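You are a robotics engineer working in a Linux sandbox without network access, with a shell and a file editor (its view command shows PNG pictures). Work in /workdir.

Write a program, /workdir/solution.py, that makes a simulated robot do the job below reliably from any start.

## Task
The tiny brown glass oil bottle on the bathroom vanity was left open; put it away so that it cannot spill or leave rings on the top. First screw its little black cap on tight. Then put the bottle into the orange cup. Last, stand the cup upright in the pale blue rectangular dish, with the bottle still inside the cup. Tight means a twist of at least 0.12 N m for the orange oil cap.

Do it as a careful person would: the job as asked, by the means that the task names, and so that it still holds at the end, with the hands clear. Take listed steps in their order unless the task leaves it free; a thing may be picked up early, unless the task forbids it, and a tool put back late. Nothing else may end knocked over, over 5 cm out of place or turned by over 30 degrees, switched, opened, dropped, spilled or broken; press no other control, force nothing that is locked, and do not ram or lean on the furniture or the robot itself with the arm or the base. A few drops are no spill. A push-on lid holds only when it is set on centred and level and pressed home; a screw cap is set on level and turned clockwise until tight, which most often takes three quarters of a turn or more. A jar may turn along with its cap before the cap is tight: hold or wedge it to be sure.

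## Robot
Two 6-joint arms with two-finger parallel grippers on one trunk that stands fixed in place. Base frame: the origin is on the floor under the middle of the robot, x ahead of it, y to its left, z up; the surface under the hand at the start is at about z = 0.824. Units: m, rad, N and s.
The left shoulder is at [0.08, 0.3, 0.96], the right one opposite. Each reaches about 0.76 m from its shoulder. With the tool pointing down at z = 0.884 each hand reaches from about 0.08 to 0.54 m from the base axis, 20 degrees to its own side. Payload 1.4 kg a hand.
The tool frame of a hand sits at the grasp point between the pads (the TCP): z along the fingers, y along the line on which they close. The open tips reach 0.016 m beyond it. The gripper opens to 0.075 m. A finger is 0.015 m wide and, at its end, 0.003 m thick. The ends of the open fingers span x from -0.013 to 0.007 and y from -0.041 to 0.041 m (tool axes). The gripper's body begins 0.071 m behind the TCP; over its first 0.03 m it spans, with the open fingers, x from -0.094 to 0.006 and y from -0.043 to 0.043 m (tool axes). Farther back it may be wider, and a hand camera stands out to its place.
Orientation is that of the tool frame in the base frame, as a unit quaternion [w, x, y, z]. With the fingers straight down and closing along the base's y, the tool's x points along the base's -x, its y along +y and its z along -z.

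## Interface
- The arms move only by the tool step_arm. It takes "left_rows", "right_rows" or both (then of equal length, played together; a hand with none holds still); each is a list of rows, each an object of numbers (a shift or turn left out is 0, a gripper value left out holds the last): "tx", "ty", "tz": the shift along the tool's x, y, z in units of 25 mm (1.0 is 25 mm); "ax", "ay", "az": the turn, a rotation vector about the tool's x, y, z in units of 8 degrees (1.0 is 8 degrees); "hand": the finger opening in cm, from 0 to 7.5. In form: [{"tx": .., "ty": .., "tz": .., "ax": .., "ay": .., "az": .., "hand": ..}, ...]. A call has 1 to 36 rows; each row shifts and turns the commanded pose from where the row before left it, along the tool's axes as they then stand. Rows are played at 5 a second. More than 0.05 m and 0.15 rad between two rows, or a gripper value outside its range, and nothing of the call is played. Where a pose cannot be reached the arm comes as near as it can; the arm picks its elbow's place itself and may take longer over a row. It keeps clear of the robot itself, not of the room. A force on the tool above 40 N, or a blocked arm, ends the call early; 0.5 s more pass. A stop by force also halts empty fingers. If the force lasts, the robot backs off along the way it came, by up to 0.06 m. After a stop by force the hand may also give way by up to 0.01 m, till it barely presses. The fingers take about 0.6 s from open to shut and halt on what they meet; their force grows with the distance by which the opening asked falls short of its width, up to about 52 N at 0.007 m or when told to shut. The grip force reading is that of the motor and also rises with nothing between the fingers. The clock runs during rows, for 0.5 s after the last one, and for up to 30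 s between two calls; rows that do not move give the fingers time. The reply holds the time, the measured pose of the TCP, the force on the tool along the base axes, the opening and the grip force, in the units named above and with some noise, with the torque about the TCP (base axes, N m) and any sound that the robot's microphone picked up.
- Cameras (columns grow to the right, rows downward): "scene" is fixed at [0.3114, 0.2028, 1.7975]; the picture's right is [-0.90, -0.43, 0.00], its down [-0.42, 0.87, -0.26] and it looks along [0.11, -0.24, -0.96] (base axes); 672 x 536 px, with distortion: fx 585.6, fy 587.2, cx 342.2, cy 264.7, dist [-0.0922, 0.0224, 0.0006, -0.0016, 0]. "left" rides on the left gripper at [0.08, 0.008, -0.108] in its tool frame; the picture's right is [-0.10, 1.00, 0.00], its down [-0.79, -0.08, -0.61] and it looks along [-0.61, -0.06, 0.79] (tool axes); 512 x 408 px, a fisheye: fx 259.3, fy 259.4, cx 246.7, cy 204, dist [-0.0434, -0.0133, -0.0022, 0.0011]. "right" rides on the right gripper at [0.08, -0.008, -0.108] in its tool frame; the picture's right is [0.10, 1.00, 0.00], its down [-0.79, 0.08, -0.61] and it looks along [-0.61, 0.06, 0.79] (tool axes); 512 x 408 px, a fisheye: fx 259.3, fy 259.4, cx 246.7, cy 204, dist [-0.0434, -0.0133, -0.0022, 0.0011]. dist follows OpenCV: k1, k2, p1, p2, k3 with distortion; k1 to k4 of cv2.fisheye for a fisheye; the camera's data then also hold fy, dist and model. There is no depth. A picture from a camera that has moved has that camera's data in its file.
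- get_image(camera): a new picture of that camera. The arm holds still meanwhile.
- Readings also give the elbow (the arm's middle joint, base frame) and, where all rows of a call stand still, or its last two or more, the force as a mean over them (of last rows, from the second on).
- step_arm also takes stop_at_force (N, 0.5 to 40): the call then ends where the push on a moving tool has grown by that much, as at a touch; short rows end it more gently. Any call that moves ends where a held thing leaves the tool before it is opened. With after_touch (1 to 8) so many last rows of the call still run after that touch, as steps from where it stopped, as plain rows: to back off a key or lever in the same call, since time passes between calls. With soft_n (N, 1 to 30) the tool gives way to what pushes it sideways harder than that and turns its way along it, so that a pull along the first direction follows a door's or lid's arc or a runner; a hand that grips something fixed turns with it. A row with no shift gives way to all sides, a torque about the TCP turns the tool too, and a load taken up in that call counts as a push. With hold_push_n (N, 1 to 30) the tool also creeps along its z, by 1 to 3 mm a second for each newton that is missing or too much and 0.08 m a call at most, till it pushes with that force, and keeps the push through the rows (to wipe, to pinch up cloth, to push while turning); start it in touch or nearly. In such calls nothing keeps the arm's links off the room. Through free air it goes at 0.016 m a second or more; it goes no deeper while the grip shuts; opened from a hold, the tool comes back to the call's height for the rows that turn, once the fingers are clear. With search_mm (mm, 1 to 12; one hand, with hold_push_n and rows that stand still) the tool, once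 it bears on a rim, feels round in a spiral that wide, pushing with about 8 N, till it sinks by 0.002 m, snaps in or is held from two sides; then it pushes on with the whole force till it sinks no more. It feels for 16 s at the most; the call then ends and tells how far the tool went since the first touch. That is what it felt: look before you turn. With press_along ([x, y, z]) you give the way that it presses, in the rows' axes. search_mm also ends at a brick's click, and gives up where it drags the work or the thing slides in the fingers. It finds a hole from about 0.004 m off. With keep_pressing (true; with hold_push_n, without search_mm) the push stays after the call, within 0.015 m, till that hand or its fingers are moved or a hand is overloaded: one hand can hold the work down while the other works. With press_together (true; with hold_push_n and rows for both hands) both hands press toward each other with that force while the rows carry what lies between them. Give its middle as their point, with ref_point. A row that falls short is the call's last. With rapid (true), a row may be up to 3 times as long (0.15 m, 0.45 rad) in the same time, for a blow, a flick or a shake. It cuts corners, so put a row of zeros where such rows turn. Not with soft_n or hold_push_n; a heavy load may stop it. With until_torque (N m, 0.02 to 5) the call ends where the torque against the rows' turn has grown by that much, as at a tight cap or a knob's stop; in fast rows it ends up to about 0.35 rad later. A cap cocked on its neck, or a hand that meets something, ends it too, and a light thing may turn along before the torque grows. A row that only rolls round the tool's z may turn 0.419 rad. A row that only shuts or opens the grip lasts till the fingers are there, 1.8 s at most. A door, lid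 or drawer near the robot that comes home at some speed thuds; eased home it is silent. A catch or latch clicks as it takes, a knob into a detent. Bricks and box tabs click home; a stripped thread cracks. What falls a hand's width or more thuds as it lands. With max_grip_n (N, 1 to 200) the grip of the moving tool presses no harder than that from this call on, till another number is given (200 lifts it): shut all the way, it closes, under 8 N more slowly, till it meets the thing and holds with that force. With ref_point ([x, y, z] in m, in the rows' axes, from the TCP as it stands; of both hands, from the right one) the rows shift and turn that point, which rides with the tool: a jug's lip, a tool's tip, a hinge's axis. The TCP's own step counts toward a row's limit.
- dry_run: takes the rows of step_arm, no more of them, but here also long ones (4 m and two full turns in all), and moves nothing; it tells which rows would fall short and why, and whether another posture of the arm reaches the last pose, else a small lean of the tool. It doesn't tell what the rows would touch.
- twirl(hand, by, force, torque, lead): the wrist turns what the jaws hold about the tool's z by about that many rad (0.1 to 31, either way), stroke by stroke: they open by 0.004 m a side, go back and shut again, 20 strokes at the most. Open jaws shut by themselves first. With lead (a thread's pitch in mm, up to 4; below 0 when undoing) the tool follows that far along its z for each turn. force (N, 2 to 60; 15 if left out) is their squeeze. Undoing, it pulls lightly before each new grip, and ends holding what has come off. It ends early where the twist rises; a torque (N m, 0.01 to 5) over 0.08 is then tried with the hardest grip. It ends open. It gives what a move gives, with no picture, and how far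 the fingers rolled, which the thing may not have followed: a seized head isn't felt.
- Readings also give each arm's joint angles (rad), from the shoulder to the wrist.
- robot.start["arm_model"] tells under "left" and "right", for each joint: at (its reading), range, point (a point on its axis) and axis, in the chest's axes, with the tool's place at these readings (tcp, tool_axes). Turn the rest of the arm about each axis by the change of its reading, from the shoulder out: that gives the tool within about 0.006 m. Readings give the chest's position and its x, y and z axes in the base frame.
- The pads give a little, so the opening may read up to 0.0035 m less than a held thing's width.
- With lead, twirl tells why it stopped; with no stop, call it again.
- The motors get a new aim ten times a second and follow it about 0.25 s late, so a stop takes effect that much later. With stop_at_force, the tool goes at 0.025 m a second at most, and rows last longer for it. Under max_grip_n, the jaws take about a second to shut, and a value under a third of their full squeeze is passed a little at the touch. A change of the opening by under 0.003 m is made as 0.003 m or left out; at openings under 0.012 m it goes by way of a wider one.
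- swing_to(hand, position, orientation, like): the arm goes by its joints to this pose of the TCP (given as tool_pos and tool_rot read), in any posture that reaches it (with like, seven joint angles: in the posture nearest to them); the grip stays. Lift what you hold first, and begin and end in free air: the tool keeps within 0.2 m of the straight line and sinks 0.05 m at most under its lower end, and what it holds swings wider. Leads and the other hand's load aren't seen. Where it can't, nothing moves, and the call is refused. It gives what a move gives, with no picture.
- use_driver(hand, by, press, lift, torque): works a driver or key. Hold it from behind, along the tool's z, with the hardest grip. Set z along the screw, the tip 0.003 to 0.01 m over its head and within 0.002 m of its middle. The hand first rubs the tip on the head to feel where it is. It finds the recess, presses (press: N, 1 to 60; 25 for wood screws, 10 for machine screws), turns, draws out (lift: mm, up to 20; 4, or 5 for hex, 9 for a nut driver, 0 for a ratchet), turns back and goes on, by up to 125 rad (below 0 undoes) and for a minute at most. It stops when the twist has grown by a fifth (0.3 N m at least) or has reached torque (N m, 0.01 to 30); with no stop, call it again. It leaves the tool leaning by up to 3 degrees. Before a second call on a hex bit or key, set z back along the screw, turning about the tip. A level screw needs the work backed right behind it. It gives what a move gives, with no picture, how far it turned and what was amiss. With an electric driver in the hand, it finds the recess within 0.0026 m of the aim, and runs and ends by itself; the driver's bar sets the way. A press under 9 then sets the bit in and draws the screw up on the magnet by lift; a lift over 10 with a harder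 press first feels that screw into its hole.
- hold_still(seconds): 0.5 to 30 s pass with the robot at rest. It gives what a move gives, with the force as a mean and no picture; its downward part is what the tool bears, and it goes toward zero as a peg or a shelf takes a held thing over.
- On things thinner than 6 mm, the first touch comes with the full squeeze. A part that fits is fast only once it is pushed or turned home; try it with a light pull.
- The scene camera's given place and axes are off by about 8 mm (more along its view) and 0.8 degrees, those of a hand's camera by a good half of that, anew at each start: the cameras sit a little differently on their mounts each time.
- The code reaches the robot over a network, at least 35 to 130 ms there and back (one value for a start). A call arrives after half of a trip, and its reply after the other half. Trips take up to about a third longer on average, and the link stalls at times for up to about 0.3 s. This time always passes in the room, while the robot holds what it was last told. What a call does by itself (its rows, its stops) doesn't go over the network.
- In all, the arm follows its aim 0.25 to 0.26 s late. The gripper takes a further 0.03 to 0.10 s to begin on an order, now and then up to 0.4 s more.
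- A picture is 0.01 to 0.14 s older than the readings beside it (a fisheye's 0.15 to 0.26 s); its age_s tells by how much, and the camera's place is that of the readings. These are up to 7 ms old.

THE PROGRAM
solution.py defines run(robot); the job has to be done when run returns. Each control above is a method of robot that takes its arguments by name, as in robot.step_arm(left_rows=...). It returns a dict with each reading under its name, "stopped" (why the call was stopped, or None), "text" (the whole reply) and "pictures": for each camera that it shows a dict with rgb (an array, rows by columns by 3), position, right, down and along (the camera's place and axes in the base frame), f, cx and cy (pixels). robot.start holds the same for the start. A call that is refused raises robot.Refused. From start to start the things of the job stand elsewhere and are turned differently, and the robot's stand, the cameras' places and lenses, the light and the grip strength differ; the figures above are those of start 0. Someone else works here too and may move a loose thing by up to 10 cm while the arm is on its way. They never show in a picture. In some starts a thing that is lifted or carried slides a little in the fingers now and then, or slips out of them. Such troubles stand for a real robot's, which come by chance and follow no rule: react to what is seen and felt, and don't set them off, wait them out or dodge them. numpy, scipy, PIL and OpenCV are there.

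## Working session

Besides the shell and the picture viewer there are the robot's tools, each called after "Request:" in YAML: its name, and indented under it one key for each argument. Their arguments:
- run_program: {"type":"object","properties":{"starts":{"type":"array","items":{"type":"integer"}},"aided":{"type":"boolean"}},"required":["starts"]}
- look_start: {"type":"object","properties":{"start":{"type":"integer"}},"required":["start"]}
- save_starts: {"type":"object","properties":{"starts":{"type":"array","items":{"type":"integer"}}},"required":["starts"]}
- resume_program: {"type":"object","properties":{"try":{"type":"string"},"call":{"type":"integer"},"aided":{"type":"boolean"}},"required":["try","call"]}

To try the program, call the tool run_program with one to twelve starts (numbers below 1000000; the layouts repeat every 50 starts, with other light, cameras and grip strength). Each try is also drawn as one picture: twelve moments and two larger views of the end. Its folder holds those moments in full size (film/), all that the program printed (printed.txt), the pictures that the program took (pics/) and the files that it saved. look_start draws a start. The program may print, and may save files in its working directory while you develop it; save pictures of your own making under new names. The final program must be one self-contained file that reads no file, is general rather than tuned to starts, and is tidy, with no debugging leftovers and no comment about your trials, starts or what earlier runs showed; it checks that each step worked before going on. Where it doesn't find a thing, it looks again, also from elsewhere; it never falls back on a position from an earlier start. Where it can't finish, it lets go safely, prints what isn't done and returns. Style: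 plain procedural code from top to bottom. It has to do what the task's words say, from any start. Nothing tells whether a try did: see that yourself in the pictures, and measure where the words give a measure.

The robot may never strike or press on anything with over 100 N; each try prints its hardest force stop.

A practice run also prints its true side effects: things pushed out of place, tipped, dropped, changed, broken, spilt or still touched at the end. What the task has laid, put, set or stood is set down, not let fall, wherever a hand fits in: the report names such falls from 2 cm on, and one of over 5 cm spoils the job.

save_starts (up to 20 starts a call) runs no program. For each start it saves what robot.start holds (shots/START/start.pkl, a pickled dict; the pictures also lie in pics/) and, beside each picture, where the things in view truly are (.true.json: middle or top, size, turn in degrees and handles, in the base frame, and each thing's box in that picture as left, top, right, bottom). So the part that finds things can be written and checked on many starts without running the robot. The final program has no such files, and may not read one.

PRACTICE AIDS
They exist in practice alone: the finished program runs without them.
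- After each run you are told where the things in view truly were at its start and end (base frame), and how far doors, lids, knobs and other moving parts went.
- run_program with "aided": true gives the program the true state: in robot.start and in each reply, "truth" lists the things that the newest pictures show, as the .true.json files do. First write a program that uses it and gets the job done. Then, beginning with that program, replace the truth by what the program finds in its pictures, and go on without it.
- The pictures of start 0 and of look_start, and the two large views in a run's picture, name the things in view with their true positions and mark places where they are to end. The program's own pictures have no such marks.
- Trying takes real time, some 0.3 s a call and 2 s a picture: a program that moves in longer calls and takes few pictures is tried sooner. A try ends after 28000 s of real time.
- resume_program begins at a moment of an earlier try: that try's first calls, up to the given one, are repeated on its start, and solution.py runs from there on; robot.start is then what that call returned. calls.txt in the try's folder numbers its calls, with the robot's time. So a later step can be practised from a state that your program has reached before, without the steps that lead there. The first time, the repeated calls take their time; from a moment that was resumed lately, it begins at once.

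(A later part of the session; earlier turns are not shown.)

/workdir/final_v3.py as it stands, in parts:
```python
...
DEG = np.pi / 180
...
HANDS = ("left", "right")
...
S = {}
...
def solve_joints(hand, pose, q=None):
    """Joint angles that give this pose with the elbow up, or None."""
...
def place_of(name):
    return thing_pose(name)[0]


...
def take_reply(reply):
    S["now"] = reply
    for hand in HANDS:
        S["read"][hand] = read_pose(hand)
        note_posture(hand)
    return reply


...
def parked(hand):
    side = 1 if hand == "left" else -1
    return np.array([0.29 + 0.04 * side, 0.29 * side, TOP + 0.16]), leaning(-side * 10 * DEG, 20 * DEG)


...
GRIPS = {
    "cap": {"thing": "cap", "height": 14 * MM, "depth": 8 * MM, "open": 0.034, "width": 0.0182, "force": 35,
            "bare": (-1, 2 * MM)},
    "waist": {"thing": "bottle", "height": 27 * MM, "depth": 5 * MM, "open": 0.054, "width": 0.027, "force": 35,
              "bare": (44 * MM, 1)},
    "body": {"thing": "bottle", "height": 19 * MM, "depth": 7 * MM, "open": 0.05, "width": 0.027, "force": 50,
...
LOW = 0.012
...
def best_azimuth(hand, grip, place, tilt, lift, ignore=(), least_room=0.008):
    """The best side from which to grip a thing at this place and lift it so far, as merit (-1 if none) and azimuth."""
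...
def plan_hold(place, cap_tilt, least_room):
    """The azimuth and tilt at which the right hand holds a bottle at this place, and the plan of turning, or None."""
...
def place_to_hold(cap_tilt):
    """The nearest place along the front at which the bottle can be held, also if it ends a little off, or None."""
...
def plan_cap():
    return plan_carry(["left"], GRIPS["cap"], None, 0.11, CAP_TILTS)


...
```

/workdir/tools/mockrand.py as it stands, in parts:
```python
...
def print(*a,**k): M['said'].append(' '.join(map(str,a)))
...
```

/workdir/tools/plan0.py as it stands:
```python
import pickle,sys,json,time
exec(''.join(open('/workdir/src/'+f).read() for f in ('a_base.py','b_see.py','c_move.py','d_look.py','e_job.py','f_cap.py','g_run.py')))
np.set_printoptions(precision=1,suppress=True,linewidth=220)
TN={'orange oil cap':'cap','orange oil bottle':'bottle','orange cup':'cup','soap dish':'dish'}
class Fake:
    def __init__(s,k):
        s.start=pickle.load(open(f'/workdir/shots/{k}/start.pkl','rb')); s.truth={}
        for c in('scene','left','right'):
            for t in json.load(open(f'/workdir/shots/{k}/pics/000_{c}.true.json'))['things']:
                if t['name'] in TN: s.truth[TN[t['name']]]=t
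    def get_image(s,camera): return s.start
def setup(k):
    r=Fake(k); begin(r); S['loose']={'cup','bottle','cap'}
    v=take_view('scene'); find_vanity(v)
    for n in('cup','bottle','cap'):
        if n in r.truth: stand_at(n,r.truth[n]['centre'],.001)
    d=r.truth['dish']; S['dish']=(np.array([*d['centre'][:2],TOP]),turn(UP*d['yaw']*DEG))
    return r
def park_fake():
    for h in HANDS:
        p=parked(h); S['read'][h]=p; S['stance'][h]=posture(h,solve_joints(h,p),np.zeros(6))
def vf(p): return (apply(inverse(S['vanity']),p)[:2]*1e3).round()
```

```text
start 778405: the program ran to its end; ended at 507 s after 264 calls; force stops 0; side effects: none; picture: runs/041_start778405/film.png
truly, at the start (base frame, m): orange oil bottle middle [0.444, -0.065, 0.858], turned -31.0 degrees; orange cup middle [0.568, 0.161, 0.872], turned -103.0 degrees; soap dish middle [0.489, -0.187, 0.839], turned -56.0 degrees; curling iron middle [0.508, -0.355, 0.843], turned -45.0 degrees; hair dryer cord middle [0.432, -0.401, 0.927]; coil hair tie middle [0.401, -0.394, 0.974], turned 35.0 degrees; curling iron clamp middle [0.542, -0.389, 0.861], turned to -0.0 degrees (shut 0.0, open 20.0); curling iron cord middle [0.525, -0.306, 0.719]; water spray trigger middle [0.607, -0.275, 0.96], turned to -0.0 degrees (shut 0.0, open 22.0); fuchsia lipstick middle [0.378, -0.449, 0.995], turned -45.0 degrees; glass ring dish middle [0.453, -0.445, 0.985], turned -45.0 degrees; water spray bottle middle [0.636, -0.291, 0.917], turned -120.0 degrees; fuchsia lipstick cap middle [0.378, -0.449, 1.02], turned -45.0 degrees; orange oil cap middle [0.643, 0.205, 0.837], turned -45.0 degrees; coil hair tie middle [0.393, -0.495, 0.974], turned -5.0 degrees; toilet flush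 lever middle [0.439, -0.482, 0.728], turned to -0.0 degrees (shut 0.0, open 32.0)
truly, at the end (base frame, m): orange oil bottle middle [0.492, -0.191, 0.867], turned -40.0 degrees; orange cup middle [0.491, -0.189, 0.877], turned -137.0 degrees; soap dish middle [0.489, -0.187, 0.839], turned -56.0 degrees; coil hair tie middle [0.401, -0.394, 0.974], turned 35.0 degrees; fuchsia lipstick middle [0.378, -0.449, 0.995], turned -45.0 degrees; fuchsia lipstick cap middle [0.378, -0.449, 1.02], turned -45.0 degrees; hair dryer cord middle [0.432, -0.401, 0.927]; curling iron switch middle [0.465, -0.312, 0.866], slid to 0.0 (shut 0.0, open 0.012); coil hair tie middle [0.393, -0.495, 0.974], turned -5.0 degrees; glass ring dish middle [0.453, -0.445, 0.985], turned -45.0 degrees; orange oil cap middle [0.492, -0.191, 0.896], turned -93.0 degrees; curling iron middle [0.508, -0.355, 0.843], turned -45.0 degrees; black claw clip middle [0.444, -0.535, 0.989], turned -30.0 degrees; black claw clip jaw middle [0.433, -0.554, 0.985], turned to -0.0 degrees (shut 0.0, open 45.0); curling iron clamp middle [0.542, -0.389, 0.861], turned to -0.0 degrees (shut 0.0, open 20.0); coil hair tie middle [0.503, -0.503, 0.974], turned -45.0 degrees
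truly, parts that move: curling iron clamp turns from 0 (shut) to 20 (open) degrees: -0 at the start, -0 to -0 on the way, -0 at the end; water spray trigger turns from 0 (shut) to 22 (open) degrees: -0 at the start, -0 to -0 on the way, -0 at the end; toilet flush lever turns from 0 (shut) to 32 (open) degrees: -0 at the start, -0 to -0 on the way, -0 at the end; black claw clip jaw turns from 0 (shut) to 45 (open) degrees: -0 at the start, -0 to -0 on the way, -0 at the end; curling iron switch slides from 0 (shut) to 12 (open) mm: 0 at the start, 0 to 0 on the way, 0 at the end; beard wash pump slides from 0 (shut) to 14 (open) mm: -0 at the start, -0 to -0 on the way, -0 at the end; cold sink handle turns from 0 (shut) to 70 (open) degrees: 0 at the start, 0 to 0 on the way, 0 at the end; sink stopper slides from 0 (shut) to 6 (open) mm: 0 at the start, 0 to 0 on the way, 0 at the end
done: the capped bottle stands in the cup, and the cup in the dish

start 641354: the program ran to its end; ended at 521 s after 274 calls; force stops 0; side effects: none; picture: runs/041_start641354/film.png
truly, at the start (base frame, m): orange oil bottle middle [0.554, 0.054, 0.858], turned 148.0 degrees; orange cup middle [0.618, 0.151, 0.872], turned 47.0 degrees; soap dish middle [0.462, -0.082, 0.839], turned -78.0 degrees; coil hair tie middle [0.472, -0.394, 0.974], turned 35.0 degrees; hair dryer cord middle [0.503, -0.401, 0.927]; curling iron switch middle [0.535, -0.312, 0.866], slid to 0.0 (shut 0.0, open 0.012); fuchsia lipstick middle [0.449, -0.449, 0.995], turned -45.0 degrees; fuchsia lipstick cap middle [0.449, -0.449, 1.02], turned -45.0 degrees; coil hair tie middle [0.464, -0.495, 0.974], turned -5.0 degrees; glass ring dish middle [0.523, -0.445, 0.985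], turned -45.0 degrees; curling iron middle [0.579, -0.355, 0.843], turned -45.0 degrees; toilet flush lever middle [0.51, -0.482, 0.728], turned to -0.0 degrees (shut 0.0, open 32.0); curling iron clamp middle [0.612, -0.389, 0.861], turned to -0.0 degrees (shut 0.0, open 20.0); black claw clip middle [0.515, -0.535, 0.989], turned -30.0 degrees; curling iron cord middle [0.595, -0.306, 0.719]; orange oil cap middle [0.714, 0.205, 0.837], turned -45.0 degrees
truly, at the end (base frame, m): orange oil bottle middle [0.472, -0.093, 0.867], turned 131.0 degrees; orange cup middle [0.468, -0.087, 0.877], turned 18.0 degrees; soap dish middle [0.462, -0.082, 0.839], turned -79.0 degrees; coil hair tie middle [0.472, -0.394, 0.974], turned 35.0 degrees; fuchsia lipstick middle [0.449, -0.449, 0.995], turned -45.0 degrees; fuchsia lipstick cap middle [0.449, -0.449, 1.02], turned -45.0 degrees; hair dryer cord middle [0.503, -0.401, 0.927]; coil hair tie middle [0.464, -0.495, 0.974], turned -5.0 degrees; orange oil cap middle [0.472, -0.093, 0.896], turned -118.0 degrees; curling iron switch middle [0.535, -0.312, 0.866], slid to 0.0 (shut 0.0, open 0.012); glass ring dish middle [0.523, -0.445, 0.985], turned -45.0 degrees; hair dryer switch middle [0.271, -0.615, 1.021], slid to 0.0 (shut 0.0, open 0.018); curling iron middle [0.579, -0.355, 0.843], turned -45.0 degrees; black claw clip middle [0.515, -0.535, 0.989], turned -30.0 degrees; black claw clip jaw middle [0.503, -0.554, 0.985], turned to -0.0 degrees (shut 0.0, open 45.0); hair dryer middle [0.249, -0.654, 1.005], turned -135.0 degrees
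truly, parts that move: curling iron switch slides from 0 (shut) to 12 (open) mm: 0 at the start, 0 to 0 on the way, 0 at the end; toilet flush lever turns from 0 (shut) to 32 (open) degrees: -0 at the start, -0 to -0 on the way, -0 at the end; curling iron clamp turns from 0 (shut) to 20 (open) degrees: -0 at the start, -0 to -0 on the way, -0 at the end; black claw clip jaw turns from 0 (shut) to 45 (open) degrees: -0 at the start, -0 to -0 on the way, -0 at the end; sink stopper slides from 0 (shut) to 6 (open) mm: 0 at the start, 0 to 0 on the way, 0 at the end; water spray trigger turns from 0 (shut) to 22 (open) degrees: -0 at the start, -0 to -0 on the way, -0 at the end; cold sink handle turns from 0 (shut) to 70 (open) degrees: 0 at the start, 0 to 0 on the way, 0 at the end; beard wash pump slides from 0 (shut) to 14 (open) mm: -0 at the start, -0 to -0 on the way, -0 at the end
done: the capped bottle stands in the cup, and the cup in the dish
```

```bash
cd /workdir; rm -rf src_v3; cp -r src src_v3; cat tools/plan0.py | sed -n 4,40p | cut -c1-220; cat > /tmp/p1.py <<'E'
exec(open('/workdir/tools/plan0.py').read())
setup(19)
for h in HANDS:
    q=solve_joints(h,parked(h)); p=parked(h); x,y,z,w=Rotation.from_matrix(p[1]).as_quat()
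    take_reply(dict(S['now'],**{h+'_tool_pos':list(p[0]),h+'_tool_rot':[w,x,y,z],h+'_joint angles':list(np.insert(q,2,0))}))
b=place_of('bottle'); print('bottle',vf(b),'cup',vf(place_of('cup')),'dish',vf(S['dish'][0])); tilt=plan_cap()[1]
print('hold here',bool(plan_hold(b,tilt,.009)),bool(plan_hold(b,tilt,.005))); g=place_to_hold(tilt); print('goal',vf(g))
for h in HANDS:
    for t in (20,30,40,50,60): print(h,t,np.round(best_azimuth(h,GRIPS['waist'],b,t*DEG,LOW),3).tolist(),np.round(best_azimuth(h,GRIPS['waist'],g,t*DEG,LOW),3).tolist())
E
python3 /tmp/p1.py
```

```text
TN={'orange oil cap':'cap','orange oil bottle':'bottle','orange cup':'cup','soap dish':'dish'}
class Fake:
    def __init__(s,k):
        s.start=pickle.load(open(f'/workdir/shots/{k}/start.pkl','rb')); s.truth={}
        for c in('scene','left','right'):
            for t in json.load(open(f'/workdir/shots/{k}/pics/000_{c}.true.json'))['things']:
                if t['name'] in TN: s.truth[TN[t['name']]]=t
    def get_image(s,camera): return s.start
def setup(k):
    r=Fake(k); begin(r); S['loose']={'cup','bottle','cap'}
    v=take_view('scene'); find_vanity(v)
    for n in('cup','bottle','cap'):
        if n in r.truth: stand_at(n,r.truth[n]['centre'],.001)
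    d=r.truth['dish']; S['dish']=(np.array([*d['centre'][:2],TOP]),turn(UP*d['yaw']*DEG))
    return r
def park_fake():
    for h in HANDS:
        p=parked(h); S['read'][h]=p; S['stance'][h]=posture(h,solve_joints(h,p),np.zeros(6))
def vf(p): return (apply(inverse(S['vanity']),p)[:2]*1e3).round()
bottle [ 22. 121.] cup [ 40. 354.] dish [156.  88.]
hold here True True
goal [ 35. 130.]
left 20 [0.025, -0.737] [0.025, -0.719]
left 30 [0.025, -0.737] [0.025, -0.719]
left 40 [0.025, -0.737] [0.025, -0.719]
left 50 [0.025, -0.737] [0.025, -0.719]
left 60 [0.025, -0.737] [0.025, -0.719]
right 20 [0.025, 0.75] [0.024, 0.722]
right 30 [0.025, 0.75] [0.024, 0.722]
right 40 [0.025, 0.75] [0.024, 0.722]
right 50 [0.025, 0.75] [0.024, 0.722]
right 60 [0.021, 0.227] [0.019, 0.024]
```

View /workdir/runs/041_start836069/film/11_83s.png

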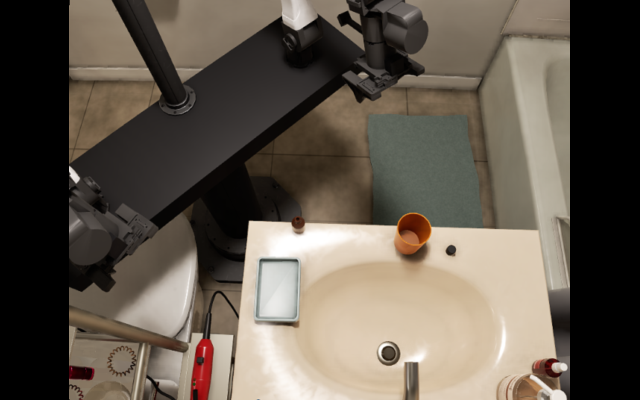

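```bash
cd /workdir && cmp solution.py final_v3.py && echo same && ls runs/041_start836069 runs/041_start836069/pics | head -80 && cat runs/041_start836069/printed.txt
```

```text
same
runs/041_start836069:
calls.txt
film
film.png
pics
printed.txt
solution.py

runs/041_start836069/pics:
000_left.json
000_left.png
000_right.json
000_right.png
000_scene.json
000_scene.png
004_scene.json
004_scene.png
005_scene.json
005_scene.png
008_left.json
008_left.png
013_left.json
013_left.png
019_left.json
019_left.png
024_right.json
024_right.png
028_right.json
028_right.png
030_scene.json
030_scene.png
031_scene.json
031_scene.png
032_scene.json
032_scene.png
033_scene.json
033_scene.png
034_scene.json
034_scene.png
035_scene.json
035_scene.png
036_scene.json
036_scene.png
037_scene.json
037_scene.png
038_scene.json
038_scene.png
039_scene.json
039_scene.png
040_scene.json
040_scene.png
041_scene.json
041_scene.png
trouble: no hand can take the bottle where it has to go
trouble: no hand can take the bottle where it has to go
trouble: no hand can take the bottle where it has to go
trouble: no hand can take the bottle where it has to go
trouble: no hand can take the bottle where it has to go
trouble: no hand can take the bottle where it has to go
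trouble: no hand can take the bottle where it has to go
trouble: no hand can take the bottle where it has to go
trouble: no hand can take the bottle where it has to go
trouble: no hand can take the bottle where it has to go
not done: cap on, cap tight, bottle in cup, cup in dish
```

Request:
save_starts:
  starts: [836069]

```text
shots/836069: start.pkl, pics/000_scene.true.json, pics/000_right.true.json, pics/000_left.true.json
```

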